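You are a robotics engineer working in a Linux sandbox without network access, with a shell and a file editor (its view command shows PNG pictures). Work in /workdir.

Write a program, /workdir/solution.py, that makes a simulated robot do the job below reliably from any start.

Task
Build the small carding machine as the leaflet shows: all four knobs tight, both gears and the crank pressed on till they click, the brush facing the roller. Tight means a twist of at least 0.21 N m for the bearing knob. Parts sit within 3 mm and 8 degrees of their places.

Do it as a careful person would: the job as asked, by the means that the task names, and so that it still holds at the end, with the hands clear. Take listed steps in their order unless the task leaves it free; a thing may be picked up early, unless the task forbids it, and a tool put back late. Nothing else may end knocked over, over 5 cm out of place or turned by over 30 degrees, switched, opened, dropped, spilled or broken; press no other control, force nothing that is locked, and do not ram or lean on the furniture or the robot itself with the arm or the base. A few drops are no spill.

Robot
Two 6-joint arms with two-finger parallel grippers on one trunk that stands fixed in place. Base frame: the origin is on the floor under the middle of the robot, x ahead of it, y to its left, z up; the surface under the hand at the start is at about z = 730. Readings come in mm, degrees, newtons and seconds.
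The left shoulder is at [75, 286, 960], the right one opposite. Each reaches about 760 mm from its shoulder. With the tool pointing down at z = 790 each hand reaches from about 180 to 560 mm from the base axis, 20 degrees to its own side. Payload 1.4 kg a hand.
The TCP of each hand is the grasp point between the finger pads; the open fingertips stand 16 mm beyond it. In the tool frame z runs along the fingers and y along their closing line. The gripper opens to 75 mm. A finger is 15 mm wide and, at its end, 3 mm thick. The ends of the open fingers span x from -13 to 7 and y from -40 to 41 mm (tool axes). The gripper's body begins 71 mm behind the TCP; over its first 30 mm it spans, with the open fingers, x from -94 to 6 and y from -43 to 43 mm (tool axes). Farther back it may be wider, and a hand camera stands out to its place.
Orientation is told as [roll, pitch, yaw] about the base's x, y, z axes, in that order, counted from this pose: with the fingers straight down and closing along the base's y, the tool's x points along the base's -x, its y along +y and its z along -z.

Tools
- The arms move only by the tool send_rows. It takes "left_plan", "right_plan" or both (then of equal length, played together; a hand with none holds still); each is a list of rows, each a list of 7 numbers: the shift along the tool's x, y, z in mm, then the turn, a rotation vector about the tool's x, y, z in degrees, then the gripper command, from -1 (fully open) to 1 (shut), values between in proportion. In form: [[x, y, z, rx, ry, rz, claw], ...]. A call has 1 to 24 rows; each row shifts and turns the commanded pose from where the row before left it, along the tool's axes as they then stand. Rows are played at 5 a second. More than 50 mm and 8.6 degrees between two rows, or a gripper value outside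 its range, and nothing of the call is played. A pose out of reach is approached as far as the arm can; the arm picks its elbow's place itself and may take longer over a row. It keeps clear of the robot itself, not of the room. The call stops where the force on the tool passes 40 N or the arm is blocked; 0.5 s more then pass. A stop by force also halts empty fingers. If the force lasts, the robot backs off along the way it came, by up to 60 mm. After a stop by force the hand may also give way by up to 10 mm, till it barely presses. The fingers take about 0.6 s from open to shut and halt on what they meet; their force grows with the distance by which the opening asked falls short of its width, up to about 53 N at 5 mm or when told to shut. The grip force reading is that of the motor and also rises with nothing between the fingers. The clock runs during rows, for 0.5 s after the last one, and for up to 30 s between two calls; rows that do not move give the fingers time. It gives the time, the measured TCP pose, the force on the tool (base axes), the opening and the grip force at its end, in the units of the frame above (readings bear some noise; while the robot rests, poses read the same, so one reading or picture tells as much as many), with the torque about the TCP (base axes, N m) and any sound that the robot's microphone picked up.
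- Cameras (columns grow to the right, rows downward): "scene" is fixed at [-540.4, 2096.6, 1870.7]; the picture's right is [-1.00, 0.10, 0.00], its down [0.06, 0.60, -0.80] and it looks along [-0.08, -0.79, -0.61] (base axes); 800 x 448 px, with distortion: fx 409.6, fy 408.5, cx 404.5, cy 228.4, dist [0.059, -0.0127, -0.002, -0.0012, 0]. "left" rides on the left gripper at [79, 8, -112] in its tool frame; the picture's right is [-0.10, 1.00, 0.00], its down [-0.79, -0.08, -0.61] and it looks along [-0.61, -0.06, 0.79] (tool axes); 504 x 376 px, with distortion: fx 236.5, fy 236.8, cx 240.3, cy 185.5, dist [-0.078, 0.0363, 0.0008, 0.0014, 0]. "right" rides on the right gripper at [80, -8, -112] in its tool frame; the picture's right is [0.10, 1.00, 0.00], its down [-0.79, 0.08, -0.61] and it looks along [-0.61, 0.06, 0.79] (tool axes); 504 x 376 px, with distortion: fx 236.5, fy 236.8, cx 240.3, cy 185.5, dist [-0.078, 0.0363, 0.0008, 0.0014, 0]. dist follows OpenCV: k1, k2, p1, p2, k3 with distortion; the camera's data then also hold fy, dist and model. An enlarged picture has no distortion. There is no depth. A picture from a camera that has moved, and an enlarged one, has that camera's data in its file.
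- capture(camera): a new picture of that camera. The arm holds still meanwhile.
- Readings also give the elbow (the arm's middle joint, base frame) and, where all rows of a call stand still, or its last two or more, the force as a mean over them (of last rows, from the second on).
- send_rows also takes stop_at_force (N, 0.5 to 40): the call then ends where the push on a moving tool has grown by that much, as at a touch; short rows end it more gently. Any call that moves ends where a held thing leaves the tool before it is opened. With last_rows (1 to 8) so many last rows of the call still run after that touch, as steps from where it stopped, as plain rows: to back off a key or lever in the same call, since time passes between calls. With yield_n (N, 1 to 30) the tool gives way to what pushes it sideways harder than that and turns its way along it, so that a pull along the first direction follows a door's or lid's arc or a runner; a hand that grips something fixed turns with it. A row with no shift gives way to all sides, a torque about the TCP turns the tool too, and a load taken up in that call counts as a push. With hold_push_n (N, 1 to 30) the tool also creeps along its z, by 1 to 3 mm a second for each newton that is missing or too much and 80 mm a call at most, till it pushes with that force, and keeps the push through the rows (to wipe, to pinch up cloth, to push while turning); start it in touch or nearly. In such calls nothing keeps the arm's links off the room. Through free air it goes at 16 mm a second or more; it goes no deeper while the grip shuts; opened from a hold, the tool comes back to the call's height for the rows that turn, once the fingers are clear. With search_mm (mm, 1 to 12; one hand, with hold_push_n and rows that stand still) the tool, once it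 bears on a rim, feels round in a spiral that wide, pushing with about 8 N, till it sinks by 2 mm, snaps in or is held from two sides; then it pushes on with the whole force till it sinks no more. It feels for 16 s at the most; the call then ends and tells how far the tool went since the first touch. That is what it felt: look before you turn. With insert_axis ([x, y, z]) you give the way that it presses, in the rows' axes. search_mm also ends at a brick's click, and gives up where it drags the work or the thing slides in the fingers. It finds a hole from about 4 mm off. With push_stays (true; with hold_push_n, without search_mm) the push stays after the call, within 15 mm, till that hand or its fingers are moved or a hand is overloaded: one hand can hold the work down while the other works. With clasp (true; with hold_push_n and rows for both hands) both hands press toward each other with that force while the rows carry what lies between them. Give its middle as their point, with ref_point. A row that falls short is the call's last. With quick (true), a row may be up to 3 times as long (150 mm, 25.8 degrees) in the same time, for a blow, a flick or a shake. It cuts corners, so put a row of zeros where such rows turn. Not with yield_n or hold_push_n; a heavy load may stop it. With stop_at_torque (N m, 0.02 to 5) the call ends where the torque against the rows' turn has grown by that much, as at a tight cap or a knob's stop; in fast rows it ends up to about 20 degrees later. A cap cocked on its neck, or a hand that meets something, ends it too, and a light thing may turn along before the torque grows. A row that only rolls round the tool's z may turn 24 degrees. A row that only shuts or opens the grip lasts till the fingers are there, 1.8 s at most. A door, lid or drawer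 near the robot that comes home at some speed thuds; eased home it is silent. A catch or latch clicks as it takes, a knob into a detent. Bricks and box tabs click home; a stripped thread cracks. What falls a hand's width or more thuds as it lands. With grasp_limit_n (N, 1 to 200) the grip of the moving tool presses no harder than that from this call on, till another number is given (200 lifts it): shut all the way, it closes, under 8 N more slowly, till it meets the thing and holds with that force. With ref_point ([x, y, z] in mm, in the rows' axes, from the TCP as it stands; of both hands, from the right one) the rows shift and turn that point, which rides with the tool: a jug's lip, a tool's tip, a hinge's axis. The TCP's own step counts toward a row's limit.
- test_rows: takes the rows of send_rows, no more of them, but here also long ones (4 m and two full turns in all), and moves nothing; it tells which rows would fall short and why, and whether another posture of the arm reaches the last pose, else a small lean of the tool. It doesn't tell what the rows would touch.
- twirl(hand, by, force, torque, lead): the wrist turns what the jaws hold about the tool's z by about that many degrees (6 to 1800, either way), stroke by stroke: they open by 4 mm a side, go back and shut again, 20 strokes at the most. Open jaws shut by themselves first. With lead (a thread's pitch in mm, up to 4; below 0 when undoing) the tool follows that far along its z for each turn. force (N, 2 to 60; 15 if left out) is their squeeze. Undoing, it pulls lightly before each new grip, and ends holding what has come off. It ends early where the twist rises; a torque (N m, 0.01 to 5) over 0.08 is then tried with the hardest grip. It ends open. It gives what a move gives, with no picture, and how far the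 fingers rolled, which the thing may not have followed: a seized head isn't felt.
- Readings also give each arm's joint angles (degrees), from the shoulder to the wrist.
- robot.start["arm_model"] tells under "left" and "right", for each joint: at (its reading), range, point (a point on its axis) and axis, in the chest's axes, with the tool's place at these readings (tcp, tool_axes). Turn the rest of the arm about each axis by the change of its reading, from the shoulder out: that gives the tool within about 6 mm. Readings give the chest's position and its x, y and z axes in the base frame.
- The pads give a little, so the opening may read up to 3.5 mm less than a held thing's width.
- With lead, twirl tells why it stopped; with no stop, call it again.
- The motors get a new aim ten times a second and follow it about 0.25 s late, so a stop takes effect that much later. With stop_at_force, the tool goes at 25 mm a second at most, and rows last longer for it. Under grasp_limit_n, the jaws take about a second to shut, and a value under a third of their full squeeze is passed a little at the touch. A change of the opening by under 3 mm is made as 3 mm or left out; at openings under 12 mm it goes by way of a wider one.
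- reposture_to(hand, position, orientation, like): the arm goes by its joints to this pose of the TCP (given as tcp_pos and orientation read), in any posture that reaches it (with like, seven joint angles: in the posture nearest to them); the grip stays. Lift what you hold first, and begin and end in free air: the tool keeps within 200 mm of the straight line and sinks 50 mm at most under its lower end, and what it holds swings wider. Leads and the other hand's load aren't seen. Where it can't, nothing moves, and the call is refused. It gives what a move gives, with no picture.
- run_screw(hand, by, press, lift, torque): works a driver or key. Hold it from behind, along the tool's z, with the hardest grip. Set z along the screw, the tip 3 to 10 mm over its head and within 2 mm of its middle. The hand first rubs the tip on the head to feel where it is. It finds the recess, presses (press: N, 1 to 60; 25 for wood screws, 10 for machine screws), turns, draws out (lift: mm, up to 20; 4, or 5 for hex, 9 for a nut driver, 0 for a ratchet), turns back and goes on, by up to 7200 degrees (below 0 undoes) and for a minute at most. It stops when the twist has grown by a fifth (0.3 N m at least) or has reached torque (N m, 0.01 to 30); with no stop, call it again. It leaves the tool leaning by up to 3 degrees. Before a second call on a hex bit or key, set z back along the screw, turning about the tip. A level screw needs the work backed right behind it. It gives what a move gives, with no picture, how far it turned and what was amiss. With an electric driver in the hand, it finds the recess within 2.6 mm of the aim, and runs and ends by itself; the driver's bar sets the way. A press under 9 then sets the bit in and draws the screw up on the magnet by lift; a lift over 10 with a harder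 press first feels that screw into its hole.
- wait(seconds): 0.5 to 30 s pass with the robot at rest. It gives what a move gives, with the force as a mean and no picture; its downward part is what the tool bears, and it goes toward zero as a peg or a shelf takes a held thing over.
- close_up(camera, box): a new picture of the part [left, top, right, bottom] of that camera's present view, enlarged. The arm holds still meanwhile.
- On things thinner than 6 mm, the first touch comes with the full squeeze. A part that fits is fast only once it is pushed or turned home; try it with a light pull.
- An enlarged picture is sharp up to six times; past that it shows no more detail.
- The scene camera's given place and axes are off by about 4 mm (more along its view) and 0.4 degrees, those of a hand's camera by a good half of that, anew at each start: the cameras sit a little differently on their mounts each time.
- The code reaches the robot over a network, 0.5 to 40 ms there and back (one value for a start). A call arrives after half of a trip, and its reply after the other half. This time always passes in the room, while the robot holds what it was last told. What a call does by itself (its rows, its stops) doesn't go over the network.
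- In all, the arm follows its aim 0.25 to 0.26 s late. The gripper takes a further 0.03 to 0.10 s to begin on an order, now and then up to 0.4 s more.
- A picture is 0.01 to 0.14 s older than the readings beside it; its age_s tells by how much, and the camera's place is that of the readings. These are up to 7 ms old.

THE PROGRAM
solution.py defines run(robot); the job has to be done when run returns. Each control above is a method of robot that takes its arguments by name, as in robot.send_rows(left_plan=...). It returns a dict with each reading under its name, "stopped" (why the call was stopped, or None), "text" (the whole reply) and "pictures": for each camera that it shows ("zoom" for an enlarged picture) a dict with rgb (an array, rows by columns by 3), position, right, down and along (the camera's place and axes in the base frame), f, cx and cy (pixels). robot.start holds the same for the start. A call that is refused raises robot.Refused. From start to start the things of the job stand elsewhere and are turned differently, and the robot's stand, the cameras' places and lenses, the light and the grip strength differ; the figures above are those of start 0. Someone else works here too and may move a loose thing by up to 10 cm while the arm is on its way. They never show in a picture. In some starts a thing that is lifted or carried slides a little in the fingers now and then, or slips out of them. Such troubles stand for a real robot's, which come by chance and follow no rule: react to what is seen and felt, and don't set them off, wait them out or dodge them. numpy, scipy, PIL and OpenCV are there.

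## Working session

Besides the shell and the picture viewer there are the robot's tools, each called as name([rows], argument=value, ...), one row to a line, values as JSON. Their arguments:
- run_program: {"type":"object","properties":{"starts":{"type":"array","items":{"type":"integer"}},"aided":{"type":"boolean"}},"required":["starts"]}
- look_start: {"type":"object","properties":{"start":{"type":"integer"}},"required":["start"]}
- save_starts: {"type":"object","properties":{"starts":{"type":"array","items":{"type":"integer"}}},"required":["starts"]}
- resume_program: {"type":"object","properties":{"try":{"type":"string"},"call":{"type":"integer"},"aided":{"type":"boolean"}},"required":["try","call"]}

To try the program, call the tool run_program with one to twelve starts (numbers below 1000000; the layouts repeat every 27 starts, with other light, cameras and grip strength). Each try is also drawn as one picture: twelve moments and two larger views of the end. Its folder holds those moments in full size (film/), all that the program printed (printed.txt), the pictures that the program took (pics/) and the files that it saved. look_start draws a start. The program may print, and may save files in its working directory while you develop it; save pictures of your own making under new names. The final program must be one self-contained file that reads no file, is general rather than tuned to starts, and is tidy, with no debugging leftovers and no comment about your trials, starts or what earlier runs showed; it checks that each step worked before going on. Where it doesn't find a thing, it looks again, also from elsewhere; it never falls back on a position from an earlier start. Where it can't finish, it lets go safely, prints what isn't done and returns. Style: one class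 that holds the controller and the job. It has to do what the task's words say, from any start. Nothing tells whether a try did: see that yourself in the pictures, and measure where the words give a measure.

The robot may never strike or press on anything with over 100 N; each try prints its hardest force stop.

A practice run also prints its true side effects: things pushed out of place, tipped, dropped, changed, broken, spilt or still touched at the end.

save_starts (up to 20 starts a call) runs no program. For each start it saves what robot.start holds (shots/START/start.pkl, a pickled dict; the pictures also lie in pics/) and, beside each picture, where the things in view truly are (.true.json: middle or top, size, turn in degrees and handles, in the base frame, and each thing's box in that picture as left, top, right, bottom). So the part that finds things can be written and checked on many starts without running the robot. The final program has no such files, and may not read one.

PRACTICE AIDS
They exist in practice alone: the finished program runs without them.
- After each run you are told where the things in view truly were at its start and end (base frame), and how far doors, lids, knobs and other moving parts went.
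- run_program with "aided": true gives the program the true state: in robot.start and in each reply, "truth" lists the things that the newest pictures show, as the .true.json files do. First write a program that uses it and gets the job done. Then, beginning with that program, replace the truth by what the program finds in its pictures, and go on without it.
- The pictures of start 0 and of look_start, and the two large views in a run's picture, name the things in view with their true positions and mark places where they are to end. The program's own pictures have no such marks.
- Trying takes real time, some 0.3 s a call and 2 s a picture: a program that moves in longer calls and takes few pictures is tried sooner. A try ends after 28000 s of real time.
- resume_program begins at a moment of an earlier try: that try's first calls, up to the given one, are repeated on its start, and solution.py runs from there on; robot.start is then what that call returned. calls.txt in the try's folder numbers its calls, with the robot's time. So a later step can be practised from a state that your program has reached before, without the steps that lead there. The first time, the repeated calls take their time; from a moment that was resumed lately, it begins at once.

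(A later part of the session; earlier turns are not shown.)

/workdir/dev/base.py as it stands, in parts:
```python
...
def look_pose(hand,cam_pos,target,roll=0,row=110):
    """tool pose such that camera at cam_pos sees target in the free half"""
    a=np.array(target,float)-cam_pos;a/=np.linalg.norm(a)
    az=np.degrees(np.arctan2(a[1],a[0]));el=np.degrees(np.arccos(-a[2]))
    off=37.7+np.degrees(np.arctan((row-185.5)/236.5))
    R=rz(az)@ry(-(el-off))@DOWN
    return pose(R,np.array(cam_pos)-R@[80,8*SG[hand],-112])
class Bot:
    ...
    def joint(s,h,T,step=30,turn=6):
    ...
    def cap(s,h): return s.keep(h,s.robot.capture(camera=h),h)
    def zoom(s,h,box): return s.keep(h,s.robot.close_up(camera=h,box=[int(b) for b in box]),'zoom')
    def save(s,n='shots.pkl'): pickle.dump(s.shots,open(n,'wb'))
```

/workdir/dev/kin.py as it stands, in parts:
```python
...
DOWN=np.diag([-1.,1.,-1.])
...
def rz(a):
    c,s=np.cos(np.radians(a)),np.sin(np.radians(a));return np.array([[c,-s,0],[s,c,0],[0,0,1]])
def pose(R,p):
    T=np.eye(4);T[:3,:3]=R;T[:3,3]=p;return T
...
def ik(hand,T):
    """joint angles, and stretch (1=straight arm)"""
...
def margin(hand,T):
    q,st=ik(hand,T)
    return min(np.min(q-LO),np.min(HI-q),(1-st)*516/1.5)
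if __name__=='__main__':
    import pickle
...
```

View /workdir/pics/leaf.png

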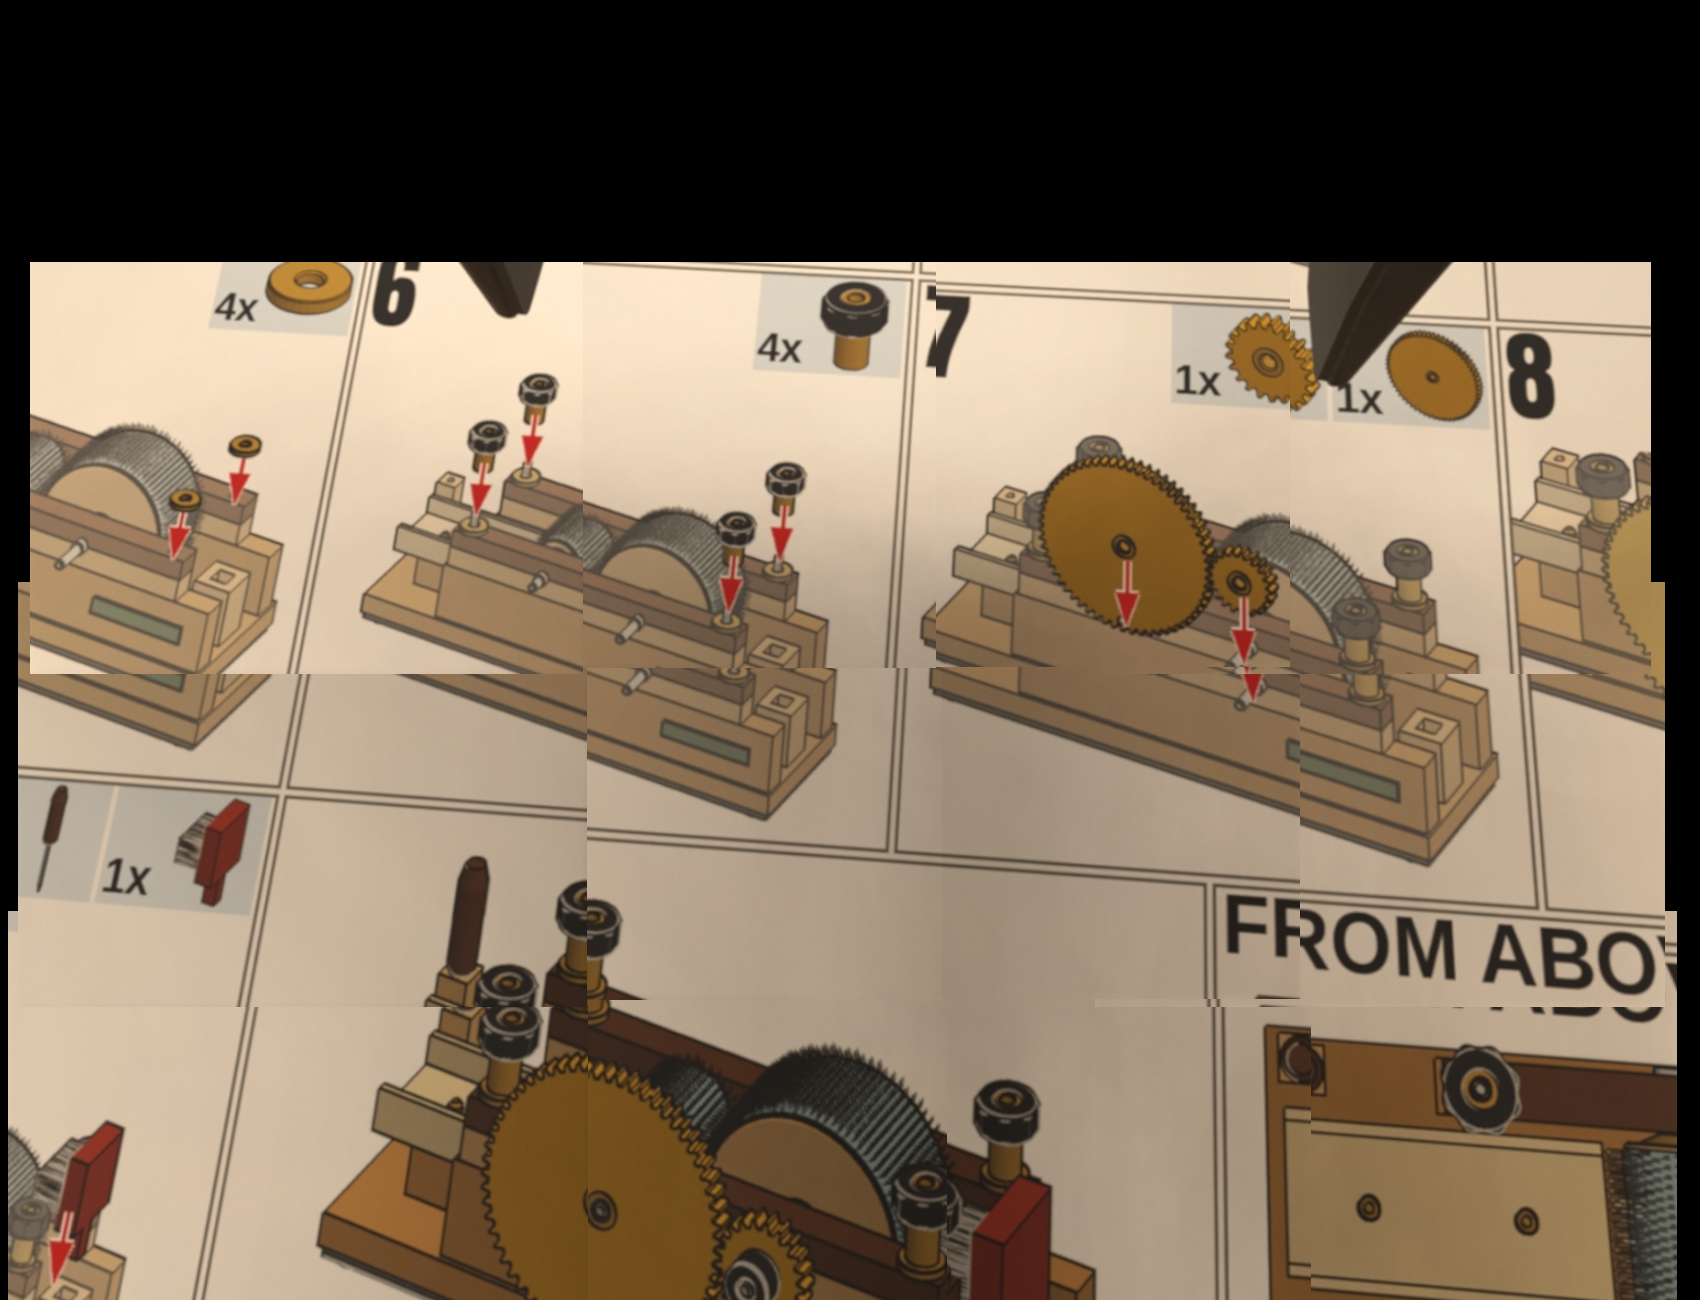

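```bash
cd /workdir; d=$(ls -d runs/* | tail -1); for f in $d/pics/*zoom.json; do cat $f; echo; done | head -6; cat $d/pics/00[1-9]_right.json; echo; head -30 $d/printed.txt | cut -c1-150;  python3 -c "
import pickle
for s in range(12):
    st=pickle.load(open(f'shots/{s}/start.pkl','rb'))
    for h in ['left','right']:
        p=st['pictures'][h];print(s,h,p['f'],p['fy'],p['cx'],p['cy'],p['dist'],p['rgb'].shape)
"
```

```text
{"position": [427.4, -49.2, 1047.3], "right": [-0.0779, 0.9947, -0.0668], "down": [0.2199, 0.0826, 0.972], "along": [0.9724, 0.0611, -0.2252], "f": 1293.5, "cx": 670.1, "cy": 1031.7, "age_s": 0.029}
{"position": [427.5, -49.3, 1047.5], "right": [-0.0779, 0.9948, -0.0665], "down": [0.2192, 0.0822, 0.9722], "along": [0.9726, 0.0612, -0.2245], "f": 1308.4, "cx": 358.7, "cy": 1038.3, "age_s": 0.036}
{"position": [427.5, -49.2, 1048.1], "right": [-0.0782, 0.9948, -0.0654], "down": [0.2177, 0.0811, 0.9727], "along": [0.9729, 0.0618, -0.2229], "f": 1310.2, "cx": 41.7, "cy": 1039.2, "age_s": 0.042}
{"position": [427.7, -49.0, 1048.3], "right": [-0.0776, 0.9949, -0.0646], "down": [0.2162, 0.08, 0.973], "along": [0.9733, 0.0616, -0.2213], "f": 1301.8, "cx": -270.4, "cy": 1035.9, "age_s": 0.039}
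{"position": [427.9, -49.1, 1048.9], "right": [-0.0774, 0.995, -0.0633], "down": [0.2138, 0.0786, 0.9737], "along": [0.9738, 0.0618, -0.2189], "f": 1323.7, "cx": 675.5, "cy": 757.1, "age_s": 0.046}
{"position": [428.0, -49.1, 1049.3], "right": [-0.0773, 0.995, -0.0627], "down": [0.2126, 0.0779, 0.974], "along": [0.9741, 0.0619, -0.2176], "f": 1348.3, "cx": 360.2, "cy": 763.6, "age_s": 0.019}
{"position": [426.6, -49.2, 1047.4], "right": [-0.078, 0.9947, -0.0677], "down": [0.222, 0.0836, 0.9715], "along": [0.9719, 0.0608, -0.2274], "f": 236.5, "cx": 240.3, "cy": 185.5, "fy": 236.8, "dist": [-0.078, 0.0363, 0.0008, 0.0014, 0], "model": "radial", "age_s": 0.022}
/workdir/runs/007_start4
 left pos [301.6 400.9 999.1] err [ 1.6  0.9 -0.9] dq [ 0.13  0.27 -0.09 -0.31  0.38  0.23] F [1.7, 0.5, 0.3] [0.03, -0.02, -0.02]
 right pos [ 558.7  -41.1 1010.1] err [-1.3 -1.1  0.1] dq [-0.07  2.47 -5.2   3.7  -0.16 -0.12] F [2.7, 1.3, 1.2] [-0.02, 0.08, 0.07]
 left pos [377.4 331.1 900.2] err [-2.6  1.1  0.2] dq [-0.14 -0.36  0.5   0.05  0.12 -0.24] F [-1.2, 0.5, -0.2] [0.01, 0.03, -0.02]
0 1 left pos [379.9 331.  900.8] err [-1.1  1.   0.8] dq [-0.12 -0.36  0.3  -0.05  0.09 -0.22] F [-2.5, 0.4, 0.0] [0.03, -0.02, -0.04]
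0 1 left pos [380.3 331.1 900.3] err [-1.7  1.1  0.3] dq [-0.14 -0.37  0.45 -0.09  0.1  -0.24] F [-2.2, 0.2, -0.1] [0.03, 0.01, -0.02]
0 1 left pos [381.7 330.9 900.5] err [-1.3  0.9  0.5] dq [-0.1  -0.39  0.42 -0.14  0.09 -0.2 ] F [-2.5, 0.2, -0.8] [0.02, -0.03, -0.02]
0 1 left pos [382.9 331.  900.8] err [-1.1  1.   0.8] dq [-0.12 -0.36  0.31 -0.06  0.09 -0.22] F [-1.4, -0.4, -0.1] [0.01, 0.0, -0.01]
0 1 left pos [384.4 331.2 900.7] err [-0.6  1.2  0.7] dq [-0.14 -0.34  0.29 -0.15  0.08 -0.24] F [-1.4, -0.9, -0.4] [0.03, 0.01, -0.02]
0 1 left pos [385.6 331.3 900.4] err [-0.4  1.3  0.4] dq [-0.16 -0.28  0.27 -0.2   0.08 -0.26] F [-0.9, 0.7, -0.5] [0.04, -0.05, 0.02]
0 -1 left pos [385.5 331.4 900.3] err [0.5 1.4 0.3] dq [-0.16 -0.08  0.01 -0.14  0.08 -0.26] F [-0.6, 1.0, -0.3] [0.01, -0.01, -0.01]
0 -1 left pos [384.3 331.2 899.1] err [ 0.3  1.2 -0.9] dq [-0.12  0.12  0.03 -0.17  0.1  -0.22] F [0.2, 0.4, 0.3] [0.03, -0.02, -0.01]
0 -1 left pos [382.4 331.6 898.2] err [-0.6  1.6 -1.8] dq [-0.2   0.18  0.2  -0.19  0.12 -0.2 ] F [-1.3, 0.4, -1.0] [-0.01, -0.04, -0.02]
0 -1 left pos [381.7 331.1 898.2] err [-0.3  1.1 -1.8] dq [-0.11  0.23  0.13 -0.17  0.12 -0.21] F [1.7, 0.4, 0.5] [0.03, 0.0, -0.02]
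0 -1 left pos [381.5 331.2 898.8] err [ 0.5  1.2 -1.2] dq [-0.12  0.28 -0.09 -0.09  0.11 -0.22] F [0.2, 0.1, -0.1] [0.05, 0.0, -0.02]
0 -1 left pos [380.2 330.8 899. ] err [ 0.2  0.8 -1. ] dq [-0.06  0.29 -0.14  0.04  0.12 -0.16] F [1.7, -0.2, -0.3] [0.03, 0.04, 0.0]
1 1 left pos [380.2 331.6 898.7] err [ 0.2  0.6 -1.3] dq [-0.04  0.3  -0.09 -0.02  0.12 -0.04] F [0.5, 0.0, -0.2] [0.0, 0.01, -0.03]
1 1 left pos [380.2 332.  898.7] err [ 0.2  0.  -1.3] dq [ 0.06  0.29 -0.07 -0.03  0.12  0.06] F [0.5, 0.4, -0.2] [0.03, -0.01, 0.02]
1 1 left pos [380.  332.4 898.7] err [ 0.  -0.6 -1.3] dq [ 0.15  0.24  0.   -0.05  0.12  0.15] F [0.6, -1.1, 0.4] [0.05, 0.02, 0.02]
1 1 left pos [379.9 333.6 898.8] err [-0.1 -0.4 -1.2] dq [ 0.11  0.22  0.01 -0.04  0.12  0.11] F [1.0, -0.3, -0.3] [0.01, -0.01, -0.01]
1 1 left pos [379.6 335.  899.1] err [-0.4  0.  -0.9] dq [0.05 0.14 0.05 0.   0.12 0.05] F [-0.1, 0.7, 0.3] [0.01, -0.02, 0.02]
1 1 left pos [379.6 336.3 898.8] err [-0.4  0.3 -1.2] dq [ 0.    0.17  0.08 -0.06  0.12  0.  ] F [-0.5, 0.5, 0.7] [0.04, -0.05, 0.05]
1 -1 left pos [379.8 334.7 898.9] err [-0.2 -0.3 -1.1] dq [ 0.11  0.19  0.03 -0.03  0.12  0.01] F [-0.5, 0.2, -1.0] [0.03, -0.03, -0.05]
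1 -1 left pos [379.9 334.4 898.8] err [-0.1  0.4 -1.2] dq [ 0.    0.23 -0.01 -0.03  0.12 -0.1 ] F [-1.5, 1.0, -0.5] [0.04, 0.01, -0.03]
1 -1 left pos [379.9 334.3 898.9] err [-0.1  1.3 -1.1] dq [-0.14  0.24 -0.05 -0.    0.12 -0.24] F [0.8, -0.7, -0.3] [0.03, 0.0, 0.0]
1 -1 left pos [379.8 333.6 898.9] err [-0.2  1.6 -1.1] dq [-0.19  0.23 -0.02 -0.01  0.12 -0.29] F [1.0, 0.5, -0.9] [0.04, -0.02, -0.04]
1 -1 left pos [379.8 332.7 899. ] err [-0.2  1.7 -1. ] dq [-0.2   0.22 -0.04  0.01  0.12 -0.3 ] F [0.5, 0.2, 0.0] [0.01, -0.02, 0.0]
1 -1 left pos [379.9 331.  899. ] err [-0.1  1.  -1. ] dq [-0.09  0.23 -0.05  0.01  0.12 -0.19] F [0.7, -0.1, -0.3] [0.03, -0.01, 0.02]
2 1 left pos [379.6 331.2 899.1] err [-0.4  1.2 -1.9] dq [-0.12  0.31  0.06 -0.08  0.13 -0.22] F [0.6, 0.6, -0.9] [0.0, -0.01, -0.02]
2 1 left pos [379.1 330.9 899.5] err [-0.9  0.9 -2.5] dq [-0.08  0.32  0.2  -0.14  0.13 -0.18] F [-0.6, 0.3, -1.1] [0.01, -0.04, 0.0]
0 left 236.5 236.8 240.3 185.5 [-0.078   0.0363  0.0008  0.0014  0.    ] (376, 504, 3)
0 right 236.5 236.8 240.3 185.5 [-0.078   0.0363  0.0008  0.0014  0.    ] (376, 504, 3)
1 left 236.5 236.8 240.3 185.5 [-0.078   0.0363  0.0008  0.0014  0.    ] (376, 504, 3)
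1 right 236.5 236.8 240.3 185.5 [-0.078   0.0363  0.0008  0.0014  0.    ] (376, 504, 3)
2 left 236.5 236.8 240.3 185.5 [-0.078   0.0363  0.0008  0.0014  0.    ] (376, 504, 3)
2 right 236.5 236.8 240.3 185.5 [-0.078   0.0363  0.0008  0.0014  0.    ] (376, 504, 3)
3 left 236.5 236.8 240.3 185.5 [-0.078   0.0363  0.0008  0.0014  0.    ] (376, 504, 3)
3 right 236.5 236.8 240.3 185.5 [-0.078   0.0363  0.0008  0.0014  0.    ] (376, 504, 3)
4 left 236.5 236.8 240.3 185.5 [-0.078   0.0363  0.0008  0.0014  0.    ] (376, 504, 3)
4 right 236.5 236.8 240.3 185.5 [-0.078   0.0363  0.0008  0.0014  0.    ] (376, 504, 3)
5 left 236.5 236.8 240.3 185.5 [-0.078   0.0363  0.0008  0.0014  0.    ] (376, 504, 3)
5 right 236.5 236.8 240.3 185.5 [-0.078   0.0363  0.0008  0.0014  0.    ] (376, 504, 3)
6 left 236.5 236.8 240.3 185.5 [-0.078   0.0363  0.0008  0.0014  0.    ] (376, 504, 3)
6 right 236.5 236.8 240.3 185.5 [-0.078   0.0363  0.0008  0.0014  0.    ] (376, 504, 3)
7 left 236.5 236.8 240.3 185.5 [-0.078   0.0363  0.0008  0.0014  0.    ] (376, 504, 3)
7 right 236.5 236.8 240.3 185.5 [-0.078   0.0363  0.0008  0.0014  0.    ] (376, 504, 3)
8 left 236.5 236.8 240.3 185.5 [-0.078   0.0363  0.0008  0.0014  0.    ] (376, 504, 3)
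8 right 236.5 236.8 240.3 185.5 [-0.078   0.0363  0.0008  0.0014  0.    ] (376, 504, 3)
9 left 236.5 236.8 240.3 185.5 [-0.078   0.0363  0.0008  0.0014  0.    ] (376, 504, 3)
9 right 236.5 236.8 240.3 185.5 [-0.078   0.0363  0.0008  0.0014  0.    ] (376, 504, 3)
10 left 236.5 236.8 240.3 185.5 [-0.078   0.0363  0.0008  0.0014  0.    ] (376, 504, 3)
10 right 236.5 236.8 240.3 185.5 [-0.078   0.0363  0.0008  0.0014  0.    ] (376, 504, 3)
11 left 236.5 236.8 240.3 185.5 [-0.078   0.0363  0.0008  0.0014  0.    ] (376, 504, 3)
11 right 236.5 236.8 240.3 185.5 [-0.078   0.0363  0.0008  0.0014  0.    ] (376, 504, 3)
```

```bash
cd /workdir; cat >> dev/base.py <<'E'
def proj(p,X):
    X=np.atleast_2d(np.array(X,float))-p['position'];c=np.c_[X@p['right'],X@p['down'],X@p['along']];x=c[:,0]/c[:,2];y=c[:,1]/c[:,2]
    if 'dist' in p:
        k1,k2,p1,p2,k3=p['dist'];r=x*x+y*y;g=1+k1*r+k2*r*r
        x,y=x*g+2*p1*x*y+p2*(r+2*x*x),y*g+p1*(r+2*y*y)+2*p2*x*y
    return np.c_[p['f']*x+p['cx'],p.get('fy',p['f'])*y+p['cy']]
E
cat > solution.py <<'E'
import sys,os
sys.path.insert(0,'/workdir/dev')
from base import *
def run(robot):
    b=Bot(robot)
    def view(h,tg,az,el,dist,sizes):
        tg=np.array(tg,float)
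        c=tg-dist*np.array([np.cos(np.radians(az))*np.sin(np.radians(el)),np.sin(np.radians(az))*np.sin(np.radians(el)),-np.cos(np.radians(el))])
        T=look_pose(h,c,tg,row=85)
        if margin(h,T)<2 or T[2,3]<880: print('skip',tg,az,el,ik(h,T),T[:3,3]);return
        b.joint(h,T);b.r=robot.wait(seconds=1.0)
        p=b.cap(h);u=proj(p,tg)[0]
        for w in sizes:
            hh=w*.75;x=np.clip(u[0]-w/2,0,504-w);y=np.clip(u[1]-hh/2,0,376-hh)
            b.zoom(h,[x,y,x+w,y+hh])
        print(len(b.shots),tg,az,el)
    b.joint('left',pose(DOWN,[280,420,1000]))
    view('right',[470,-30,790],20,35,330,[300])
    view('right',[470,-100,790],30,30,280,[170])
    view('right',[470,40,790],30,45,280,[170])
    view('right',[470,-290,770],0,35,280,[130])
    view('right',[470,-290,770],-35,40,280,[130])
    view('right',[325,-280,780],0,30,270,[170])
    view('right',[325,-280,780],60,30,270,[170])
    view('right',[325,-220,780],-60,30,270,[170])
    view('right',[260,-170,750],30,15,270,[130])
    view('right',[387,-256,760],0,10,270,[110])
    view('right',[400,-430,750],-20,20,300,[260])
    b.joint('right',pose(DOWN,[280,-420,1000]))
    view('left',[470,-30,790],-25,35,330,[300])
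    view('left',[470,60,790],-30,30,280,[170])
    view('left',[467,227,790],0,35,300,[170])
    view('left',[467,227,790],-50,35,300,[170])
    view('left',[325,223,790],0,35,300,[170])
    view('left',[325,223,790],-60,30,300,[170])
    view('left',[355,60,750],-40,20,270,[150])
    view('left',[320,350,750],20,15,300,[260])
    view('left',[215,193,750],-40,20,250,[84])
    b.save()
E
```

```text
(no output)
```

run_program(starts=[4], aided=true)

```text
start 4: the program ran to its end; ended at 87 s after 82 calls; force stops 0; side effects: none; picture: runs/008_start4/film.png
truly, at the start (base frame, mm): feed chute middle [355.0, 60.0, 749.0], turned 16.0 degrees; bearing block middle [310.0, 319.0, 747.0], turned -2.0 degrees; bearing cap middle [395.0, -388.0, 746.0], turned 0.0 degrees; brass washer middle [260.0, -120.0, 749.0], turned -90.0 degrees; brass washer middle [260.0, -170.0, 749.0], turned -90.0 degrees; bearing block middle [330.0, 387.0, 747.0], turned -178.0 degrees; bearing cap middle [426.0, -481.0, 745.0], turned 22.0 degrees; brass washer middle [260.0, -220.0, 749.0], turned -90.0 degrees; brass washer middle [260.0, -270.0, 749.0], turned -90.0 degrees; large carding roller middle [467.0, 227.0, 798.0], turned -90.0 degrees; small carding roller middle [474.0, -293.0, 768.0], turned -90.0 degrees; packer brush middle [387.0, -256.0, 766.0], turned -118.0 degrees; batt pick middle [335.0, -25.0, 793.0], turned -90.0 degrees; bearing knob middle [215.0, 193.0, 746.0], turned -34.0 degrees; bearing knob middle [399.0, -14.0, 755.0], turned -101.0 degrees; bearing knob middle [250.0, 2.0, 755.0], turned 28.0 degrees
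truly, at the end (base frame, mm): feed chute middle [355.0, 60.0, 749.0], turned 16.0 degrees; bearing block middle [310.0, 319.0, 747.0], turned -2.0 degrees; bearing cap middle [395.0, -388.0, 746.0], turned 0.0 degrees; brass washer middle [260.0, -120.0, 749.0], turned -90.0 degrees; brass washer middle [260.0, -170.0, 749.0], turned -90.0 degrees; bearing block middle [330.0, 387.0, 747.0], turned -178.0 degrees; bearing cap middle [426.0, -481.0, 745.0], turned 22.0 degrees; brass washer middle [260.0, -220.0, 749.0], turned -90.0 degrees; brass washer middle [260.0, -270.0, 749.0], turned -90.0 degrees; large carding roller middle [467.0, 227.0, 798.0], turned -90.0 degrees; small carding roller middle [474.0, -293.0, 768.0], turned -90.0 degrees; packer brush middle [387.0, -256.0, 766.0], turned -118.0 degrees; batt pick middle [335.0, -25.0, 793.0], turned -90.0 degrees; bearing knob middle [215.0, 193.0, 746.0], turned -34.0 degrees; bearing knob middle [399.0, -14.0, 755.0], turned -101.0 degrees; bearing knob middle [250.0, 2.0, 755.0], turned 28.0 degrees
2 [470. -30. 790.] 20 35
4 [ 470. -100.  790.] 30 30
6 [470.  40. 790.] 30 45
8 [ 470. -290.  770.] 0 35
10 [ 470. -290.  770.] -35 40
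12 [ 325. -280.  780.] 0 30
14 [ 325. -280.  780.] 60 30
16 [ 325. -220.  780.] -60 30
18 [ 260. -170.  750.] 30 15
20 [ 387. -256.  760.] 0 10
22 [ 400. -430.  750.] -20 20
24 [470. -30. 790.] -25 35
26 [470.  60. 790.] -30 30
28 [467. 227. 790.] 0 35
30 [467. 227. 790.] -50 35
32 [325. 223. 790.] 0 35
34 [325. 223. 790.] -60 30
36 [355.  60. 750.] -40 20
38 [320. 350. 750.] 20 15
40 [215. 193. 750.] -40 20
```

```bash
cd /workdir; cat > dev/sheet.py <<'E'
import sys,glob,cv2,numpy as np
def sheet(ims,cols=3,out='/workdir/pics/sheet.png',rot=True,labels=None):
    h,w=ims[0].shape[:2];rows=(len(ims)+cols-1)//cols
    W=np.zeros((rows*h,cols*w,3),np.uint8)
    for k,im in enumerate(ims):
        im=cv2.resize(im,(w,h))
        im=np.ascontiguousarray(im[::-1,::-1] if rot else im)
        cv2.putText(im,str(labels[k] if labels else k),(4,18),0,.6,(0,255,255),2)
        W[k//cols*h:k//cols*h+h,k%cols*w:k%cols*w+w]=im
    cv2.imwrite(out,W)
if __name__=='__main__':
    d=sorted(glob.glob('/workdir/runs/'+sys.argv[1]+'*'))[-1];fs=sorted(glob.glob(d+'/pics/*'+sys.argv[2]+'.png'))
    idx=eval(sys.argv[3]);idx=[i for i in idx if i<len(fs)]
    sheet([cv2.imread(fs[i]) for i in idx],labels=[f"{i}:{fs[i].split('/')[-1][:3]}" for i in idx],out=sys.argv[4] if len(sys.argv)>4 else '/workdir/pics/sheet.png')
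E
python3 dev/sheet.py 008 zoom 'range(11)'; python3 dev/sheet.py 008 zoom 'range(11,20)' pics/sheet2.png
```

```text
(no output)
```

View /workdir/pics/sheet.png

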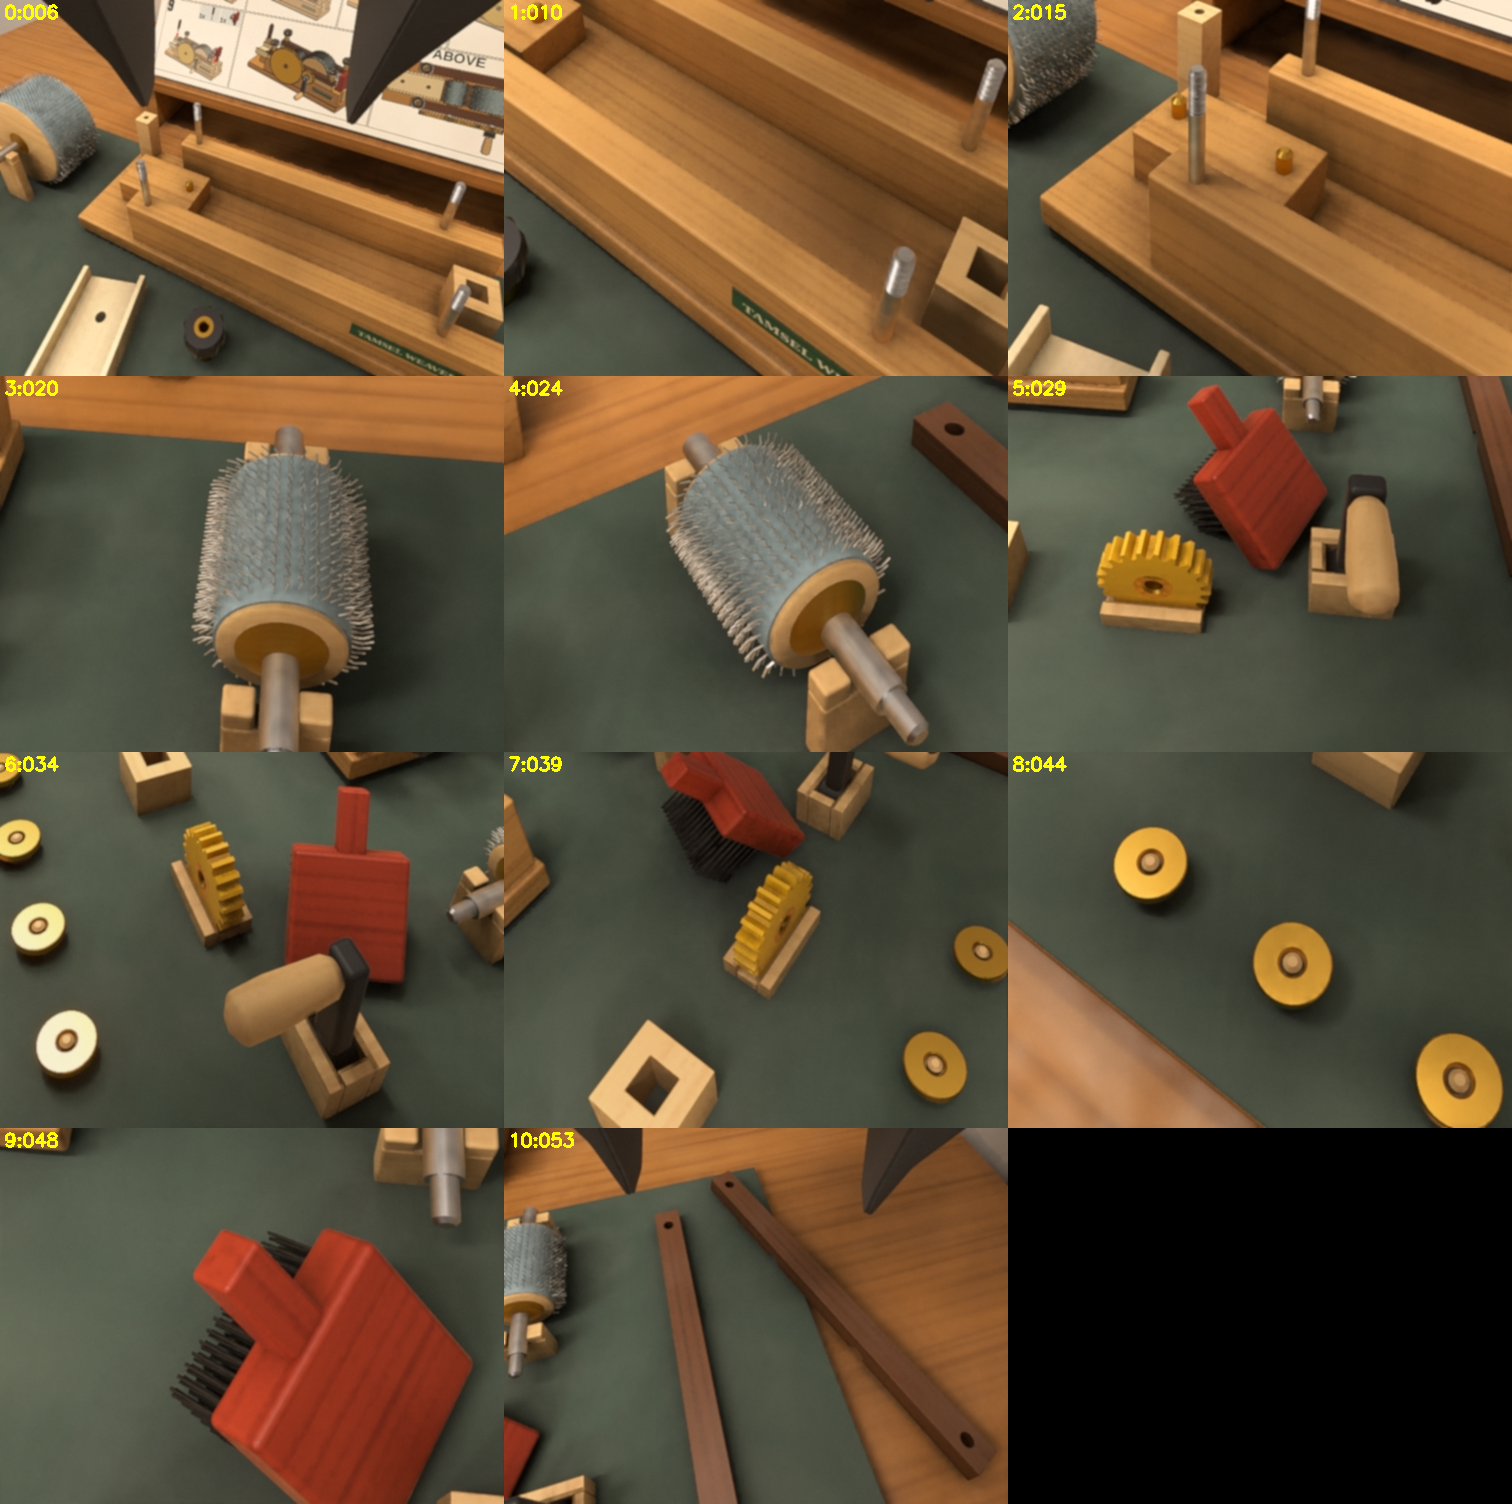

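View /workdir/pics/sheet2.png

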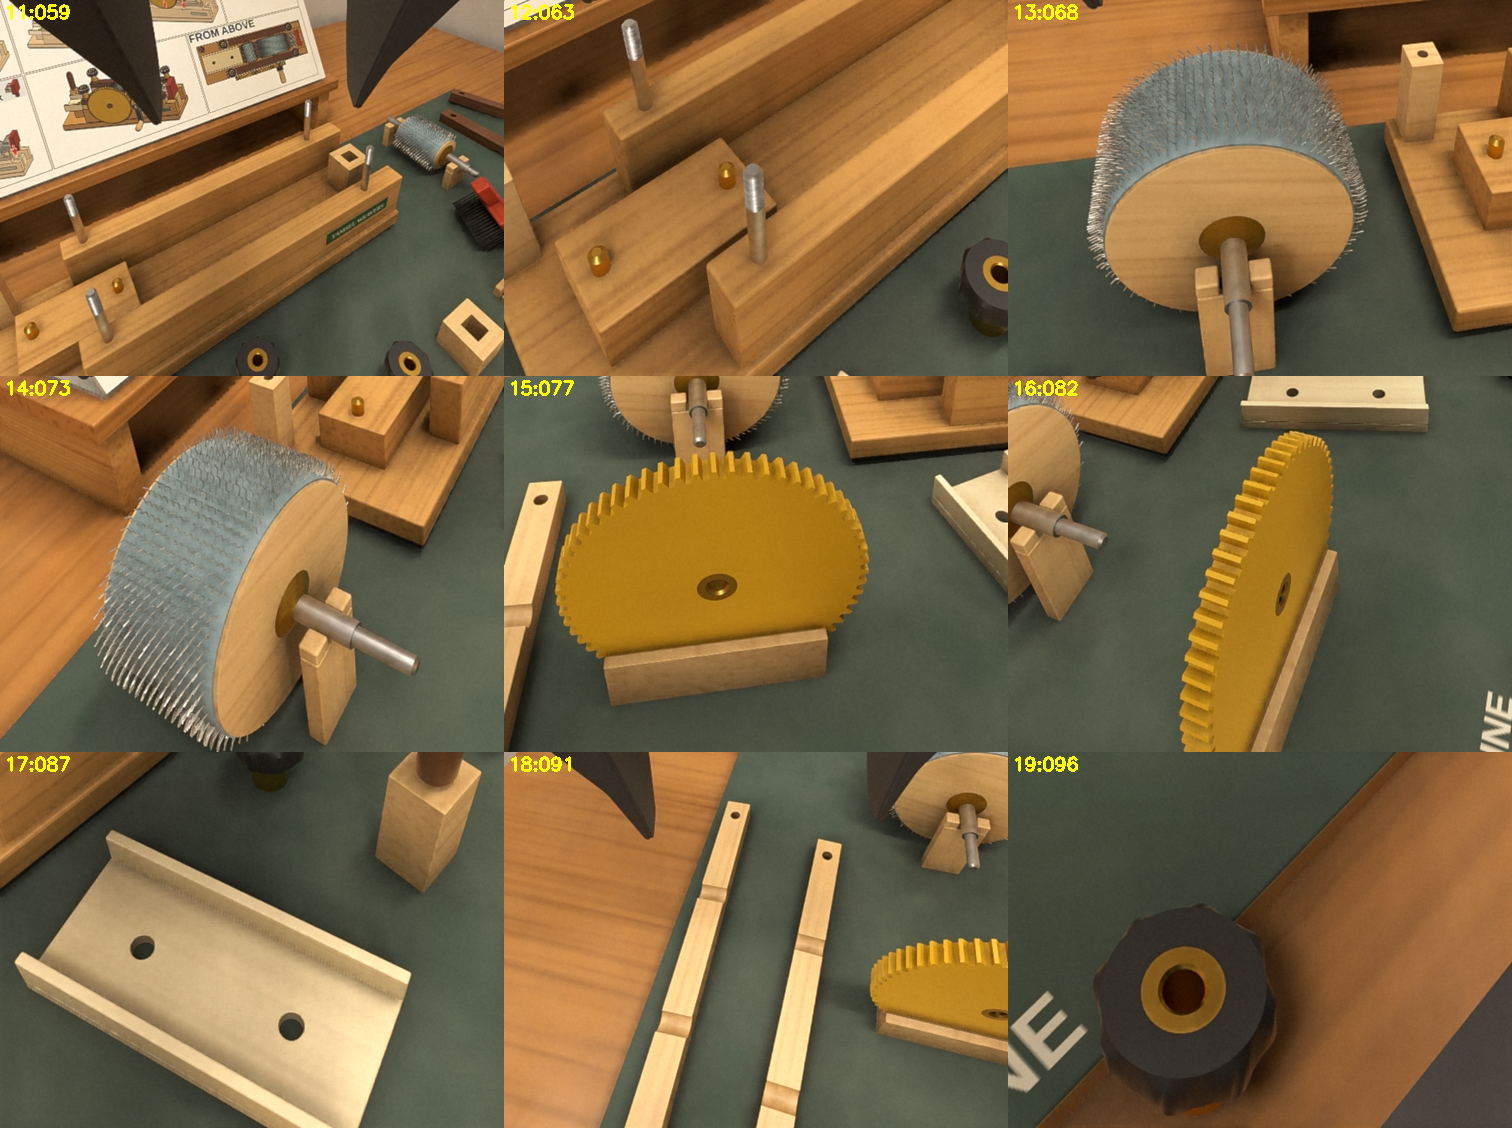

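```bash
cd /workdir; cat > dev/truth.py <<'E'
import json,pickle,numpy as np
def things(s):
    seen={}
    for c in ['scene','left','right']:
        for t in json.load(open(f'/workdir/shots/{s}/pics/000_{c}.true.json'))['things']:
            seen[(t['name'],tuple(t['centre']))]=t
    return [seen[k] for k in sorted(seen)]
def offset(s):
    p=[t for t in things(s) if t['name']=='batt pick'][0]['centre'];return np.array([p[0]-485,p[1]+25,0])
if __name__=='__main__':
  for s in range(29):
    o=offset(s);T=things(s)
    f=lambda n:' '.join('(%d %d %d|%d %d)'%(t['centre'][0]-o[0],t['centre'][1]-o[1],t['centre'][2],t['yaw'],t['tilt']) for t in T if t['name']==n)
    print(s,'%d,%d'%tuple(o[:2]),'B',f('bearing block'),'C',f('bearing cap'),'ch',f('feed chute'),'br',f('packer brush'),'K',f('bearing knob').replace('|',' ').replace(' 0)',')'))
E
python3 dev/truth.py
```

```text
0 0,0 B (606 329 747|-8 0) (620 430 739|0 90) C (502 -372 746|3 0) (505 -477 744|173 18) ch (385 249 749|-92 0) br (459 21 766|46 140) K (360 92 746 125) (364 -141 746 175) (512 207 755 -162)
1 -150,150 B (534 409 747|-2 0) (545 328 747|0 0) C (545 -436 746|0 0) (545 -388 746|0 0) ch (511 29 749|0 0) br (482 -104 756|37 53) K (401 242 755 120) (402 173 755 139) (545 95 755 -97)
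2 0,0 B (458 424 739|-3 90) (545 328 747|0 0) C (476 -496 739|-4 90) (633 -417 746|1 0) ch (499 89 749|73 0) br (441 -130 768|-137 128) K (367 150 746 -74) (386 38 755 87) (419 225 755 32)
3 -150,50 B (521 436 738|0 0) (666 342 747|7 0) C (545 -388 746|0 0) (555 -478 744|-170 14) ch (485 75 749|-90 0) br (512 -83 758|78 90) K (377 57 755 -114) (410 226 755 -180) (546 3 755 8)
4 -150,0 B (460 319 747|-2 0) (480 387 747|-178 0) C (545 -388 746|0 0) (576 -481 745|22 8) ch (505 60 749|16 0) br (537 -256 766|-118 140) K (365 193 746 -34) (400 2 755 28) (549 -14 755 -101)
5 -50,100 B (395 310 747|93 0) (512 409 747|-125 0) C (545 -388 746|0 0) (609 -423 746|179 0) ch (485 75 749|-90 0) br (541 -60 758|6 90) K (404 -10 755 149) (412 103 755 -139) (546 -198 755 155)
6 -100,150 B (486 403 747|7 0) (545 328 747|0 0) C (479 -465 746|-100 0) (669 -387 746|175 0) ch (485 75 749|-90 0) br (534 -126 763|48 90) K (389 279 755 4) (428 17 755 -178) (435 206 755 46)
7 -150,50 B (533 421 744|175 18) (545 328 747|0 0) C (492 -362 746|171 0) (545 -436 746|0 0) ch (413 222 749|-86 0) br (549 -76 758|174 71) K (472 -123 755 -32) (530 -179 755 -19) (538 71 755 13)
8 0,0 B (545 328 747|0 0) (625 401 747|-160 0) C (545 -436 746|0 0) (545 -388 746|0 0) ch (485 75 749|-90 0) br (543 -115 758|14 90) K (379 171 755 145) (428 244 755 -142) (513 273 755 83)
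9 -150,50 B (544 417 746|22 9) (545 328 747|0 0) C (545 -388 746|0 0) (609 -429 746|-175 0) ch (485 75 749|-90 0) br (517 -189 756|16 53) K (383 132 755 117) (392 184 755 -116) (520 -75 755 -81)
10 -150,0 B (545 328 747|0 0) (613 397 747|-167 0) C (545 -388 746|0 0) (551 -478 745|-166 12) ch (444 83 749|-137 0) br (540 -102 758|-2 90) K (365 200 746 84) (415 191 755 81) (550 -154 755 178)
11 -150,0 B (545 328 747|0 0) (545 376 747|0 0) C (545 -388 746|0 0) (568 -428 746|-4 0) ch (485 75 749|-90 0) br (486 -145 773|89 16) K (367 115 746 -77) (415 251 755 -97) (514 188 755 150)
12 -100,150 B (545 328 747|0 0) (545 376 747|0 0) C (545 -388 746|0 0) (589 -487 744|-28 6) ch (403 62 749|-44 0) br (489 -84 763|140 90) K (380 277 755 -65) (433 290 755 15) (549 127 755 -39)
13 -50,100 B (545 328 747|0 0) (545 376 747|0 0) C (584 -362 746|5 0) (594 -447 746|1 0) ch (485 75 749|-90 0) br (499 -94 763|126 90) K (429 196 755 -139) (524 -263 755 177) (548 -193 755 91)
14 -100,150 B (545 328 747|0 0) (599 420 746|158 8) C (471 -442 746|-3 0) (654 -371 746|-3 0) ch (452 92 749|149 0) br (537 -167 766|88 140) K (405 274 755 24) (462 -84 755 104) (553 -114 755 5)
15 -100,0 B (545 328 747|0 0) (545 376 747|0 0) C (545 -388 746|0 0) (580 -490 739|2 90) ch (485 75 749|-90 0) br (437 -40 756|178 53) K (376 243 755 -128) (404 150 755 -156) (545 -169 755 157)
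16 -150,0 B (521 424 744|-171 13) (545 328 747|0 0) C (545 -436 746|0 0) (545 -388 746|0 0) ch (485 75 749|-90 0) br (536 -120 758|70 90) K (364 180 746 -106) (397 274 755 -115) (560 -70 752 -17 90)
17 -100,150 B (545 376 747|0 0) (634 433 739|176 90) C (539 -360 746|-5 0) (594 -484 739|0 90) ch (514 70 749|-52 0) br (521 -193 756|-53 53) K (406 30 755 42) (473 -83 755 88) (549 -43 755 -148)
18 50,150 B (497 385 747|179 0) (545 328 747|0 0) C (501 -483 744|12 11) (545 -388 746|0 0) ch (477 103 749|17 0) br (436 -73 758|-31 90) K (363 68 746 19) (398 222 755 -30) (512 -105 752 61 90)
19 -50,200 B (545 328 747|0 0) (636 371 747|2 0) C (545 -388 746|0 0) (627 -450 746|170 0) ch (485 75 749|-90 0) br (486 -97 756|86 53) K (433 258 755 -79) (524 -226 755 45) (525 -20 755 -10)
20 0,50 B (545 328 747|0 0) (614 408 747|13 0) C (545 -388 746|0 0) (622 -489 739|180 90) ch (485 75 749|-90 0) br (526 -182 766|-84 140) K (366 117 746 103) (412 199 755 38) (547 30 755 72)
21 -100,150 B (545 328 747|0 0) (577 369 747|-178 0) C (545 -436 746|0 0) (545 -388 746|0 0) ch (501 109 749|-1 0) br (478 -127 777|-18 0) K (363 -193 746 178) (393 237 755 -11) (534 -220 755 -58)
22 -150,50 B (524 424 744|171 13) (545 328 747|0 0) C (545 -436 746|0 0) (545 -388 746|0 0) ch (464 95 749|-2 0) br (485 -143 777|-90 0) K (360 -179 746 163) (414 196 755 -121) (503 -73 755 92)
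23 -150,0 B (545 328 747|0 0) (584 420 746|-159 9) C (485 -447 746|170 0) (545 -388 746|0 0) ch (485 75 749|-90 0) br (508 -194 767|-20 81) K (359 202 746 -54) (420 220 755 -74) (533 -229 755 157)
24 -50,50 B (545 328 747|0 0) (545 376 747|0 0) C (545 -436 746|0 0) (616 -363 746|-174 0) ch (485 75 749|-90 0) br (535 -105 756|-121 53) K (387 180 755 -22) (399 87 755 -2) (540 -63 755 40)
25 -150,100 B (465 405 747|177 0) (545 328 747|0 0) C (545 -436 746|0 0) (545 -388 746|0 0) ch (402 -45 749|13 0) br (485 -143 777|-90 0) K (536 26 755 -133) (542 -103 755 -4) (548 -203 755 107)
26 -150,150 B (543 428 738|-3 0) (628 329 747|1 0) C (465 -474 746|86 4) (629 -473 745|-168 15) ch (505 58 749|-10 0) br (538 -65 766|20 140) K (366 23 746 31) (377 -48 755 96) (549 -122 755 -43)
27 0,0 B (606 329 747|-7 0) (620 430 739|0 90) C (502 -372 746|3 0) (505 -477 744|173 18) ch (385 249 749|-92 0) br (459 21 766|46 140) K (360 92 746 125) (364 -141 746 175) (512 207 755 -162)
28 -150,150 B (534 409 747|-2 0) (545 328 747|0 0) C (545 -436 746|0 0) (545 -388 746|0 0) ch (511 29 749|0 0) br (482 -104 756|37 53) K (401 242 755 120) (402 173 755 139) (545 95 755 -97)
```

```bash
cd /workdir; cat > solution.py <<'E'
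import sys,os
sys.path.insert(0,'/workdir/dev')
from base import *
def run(robot):
    b=Bot(robot)
    o=np.array([t['centre'] for t in robot.start['truth'] if t['name']=='batt pick'][0])-[485,-25,793] if isinstance(robot.start['truth'],list) else None
    b.joint('left',pose(rz(70)@DOWN,[130,560,1080]))
    b.joint('right',pose(rz(-70)@DOWN,[130,-560,1080]))
    p=b.cap('scene')
    d=np.linalg.norm(p['position']-(o+[550,0,760]))
    w=max(134,330*p['f']/d)
    for tg in [[620,-120,780],[620,70,780],[470,-220,760],[470,0,760],[550,260,780],[570,-380,760]]:
        u=proj(p,o+tg)[0];b.zoom('scene',[u[0]-w/2,u[1]-w*.28,u[0]+w/2,u[1]+w*.28])
    u=proj(p,o+[550,0,760])[0];w=1250*p['f']/d;b.zoom('scene',[u[0]-w/2,u[1]-w*.28,u[0]+w/2,u[1]+w*.28])
    b.save()
E
```

```text
(no output)
```

run_program(starts=[11,20], aided=true)

```text
start 11: the program ran to its end; ended at 0 s after 8 calls; force stops 0; side effects: none; picture: runs/009_start11/film.png
truly, at the start (base frame, mm): feed chute middle [335.0, 75.0, 749.0], turned -90.0 degrees; bearing block middle [395.0, 328.0, 747.0], turned 0.0 degrees; bearing cap middle [395.0, -388.0, 746.0], turned 0.0 degrees; brass washer middle [260.0, -120.0, 749.0], turned -90.0 degrees; brass washer middle [260.0, -170.0, 749.0], turned -90.0 degrees; bearing block middle [395.0, 376.0, 747.0], turned 0.0 degrees; bearing cap middle [418.0, -428.0, 746.0], turned -4.0 degrees; brass washer middle [260.0, -220.0, 749.0], turned -90.0 degrees; brass washer middle [260.0, -270.0, 749.0], turned -90.0 degrees; large carding roller middle [467.0, 228.0, 798.0], turned -90.0 degrees; small carding roller middle [474.0, -292.0, 768.0], turned -90.0 degrees; packer brush middle [336.0, -145.0, 773.0], turned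 89.0 degrees; batt pick middle [335.0, -25.0, 793.0], turned -90.0 degrees; bearing knob middle [217.0, 115.0, 746.0], turned -77.0 degrees; bearing knob middle [265.0, 251.0, 755.0], turned -97.0 degrees; bearing knob middle [364.0, 188.0, 755.0], turned 150.0 degrees
truly, at the end (base frame, mm): feed chute middle [335.0, 75.0, 749.0], turned -90.0 degrees; bearing block middle [395.0, 328.0, 747.0], turned 0.0 degrees; bearing cap middle [395.0, -388.0, 746.0], turned 0.0 degrees; brass washer middle [260.0, -120.0, 749.0], turned -90.0 degrees; brass washer middle [260.0, -170.0, 749.0], turned -90.0 degrees; bearing block middle [395.0, 376.0, 747.0], turned 0.0 degrees; bearing cap middle [418.0, -428.0, 746.0], turned -4.0 degrees; brass washer middle [260.0, -220.0, 749.0], turned -90.0 degrees; brass washer middle [260.0, -270.0, 749.0], turned -90.0 degrees; large carding roller middle [467.0, 228.0, 798.0], turned -90.0 degrees; small carding roller middle [474.0, -292.0, 768.0], turned -90.0 degrees; packer brush middle [336.0, -145.0, 773.0], turned 89.0 degrees; batt pick middle [335.0, -25.0, 793.0], turned -90.0 degrees; bearing knob middle [217.0, 115.0, 746.0], turned -77.0 degrees; bearing knob middle [265.0, 251.0, 755.0], turned -97.0 degrees; bearing knob middle [364.0, 188.0, 755.0], turned 150.0 degrees
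UNREACHABLE left [ 130.  560. 1080.] [-74.24  13.88  65.53 100.59  90.    -4.24] 0.8997214006205929
UNREACHABLE right [ 130. -560. 1080.] [-74.24  13.88  65.53 100.59  90.    -4.24] 0.8997214006205929

start 20: the program ran to its end; ended at 0 s after 8 calls; force stops 0; side effects: none; picture: runs/009_start20/film.png
truly, at the start (base frame, mm): feed chute middle [485.0, 125.0, 749.0], turned -90.0 degrees; bearing block middle [545.0, 378.0, 747.0], turned 0.0 degrees; bearing cap middle [545.0, -338.0, 746.0], turned 0.0 degrees; brass washer middle [410.0, -70.0, 749.0], turned -90.0 degrees; brass washer middle [410.0, -120.0, 749.0], turned -90.0 degrees; bearing block middle [614.0, 458.0, 747.0], turned 13.0 degrees; bearing cap middle [622.0, -439.0, 739.0], turned 180.0 degrees; brass washer middle [410.0, -170.0, 749.0], turned -90.0 degrees; brass washer middle [410.0, -220.0, 749.0], turned -90.0 degrees; large carding roller middle [617.0, 277.0, 798.0], turned -90.0 degrees; small carding roller middle [624.0, -243.0, 768.0], turned -90.0 degrees; packer brush middle [526.0, -132.0, 766.0], turned -84.0 degrees; batt pick middle [485.0, 25.0, 793.0], turned -90.0 degrees; bearing knob middle [366.0, 167.0, 746.0], turned 103.0 degrees; bearing knob middle [547.0, 80.0, 755.0], turned 72.0 degrees; bearing knob middle [412.0, 249.0, 755.0], turned 38.0 degrees
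truly, at the end (base frame, mm): feed chute middle [485.0, 125.0, 749.0], turned -90.0 degrees; bearing block middle [545.0, 378.0, 747.0], turned 0.0 degrees; bearing cap middle [545.0, -338.0, 746.0], turned 0.0 degrees; brass washer middle [410.0, -70.0, 749.0], turned -90.0 degrees; brass washer middle [410.0, -120.0, 749.0], turned -90.0 degrees; bearing block middle [614.0, 458.0, 747.0], turned 13.0 degrees; bearing cap middle [622.0, -439.0, 739.0], turned 180.0 degrees; brass washer middle [410.0, -170.0, 749.0], turned -90.0 degrees; brass washer middle [410.0, -220.0, 749.0], turned -90.0 degrees; large carding roller middle [617.0, 277.0, 798.0], turned -90.0 degrees; small carding roller middle [624.0, -243.0, 768.0], turned -90.0 degrees; packer brush middle [526.0, -132.0, 766.0], turned -84.0 degrees; batt pick middle [485.0, 25.0, 793.0], turned -90.0 degrees; bearing knob middle [366.0, 167.0, 746.0], turned 103.0 degrees; bearing knob middle [547.0, 80.0, 755.0], turned 72.0 degrees; bearing knob middle [412.0, 249.0, 755.0], turned 38.0 degrees
UNREACHABLE left [ 130.  560. 1080.] [-74.24  13.88  65.53 100.59  90.    -4.24] 0.8997214006205929
UNREACHABLE right [ 130. -560. 1080.] [-74.24  13.88  65.53 100.59  90.    -4.24] 0.8997214006205929
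```

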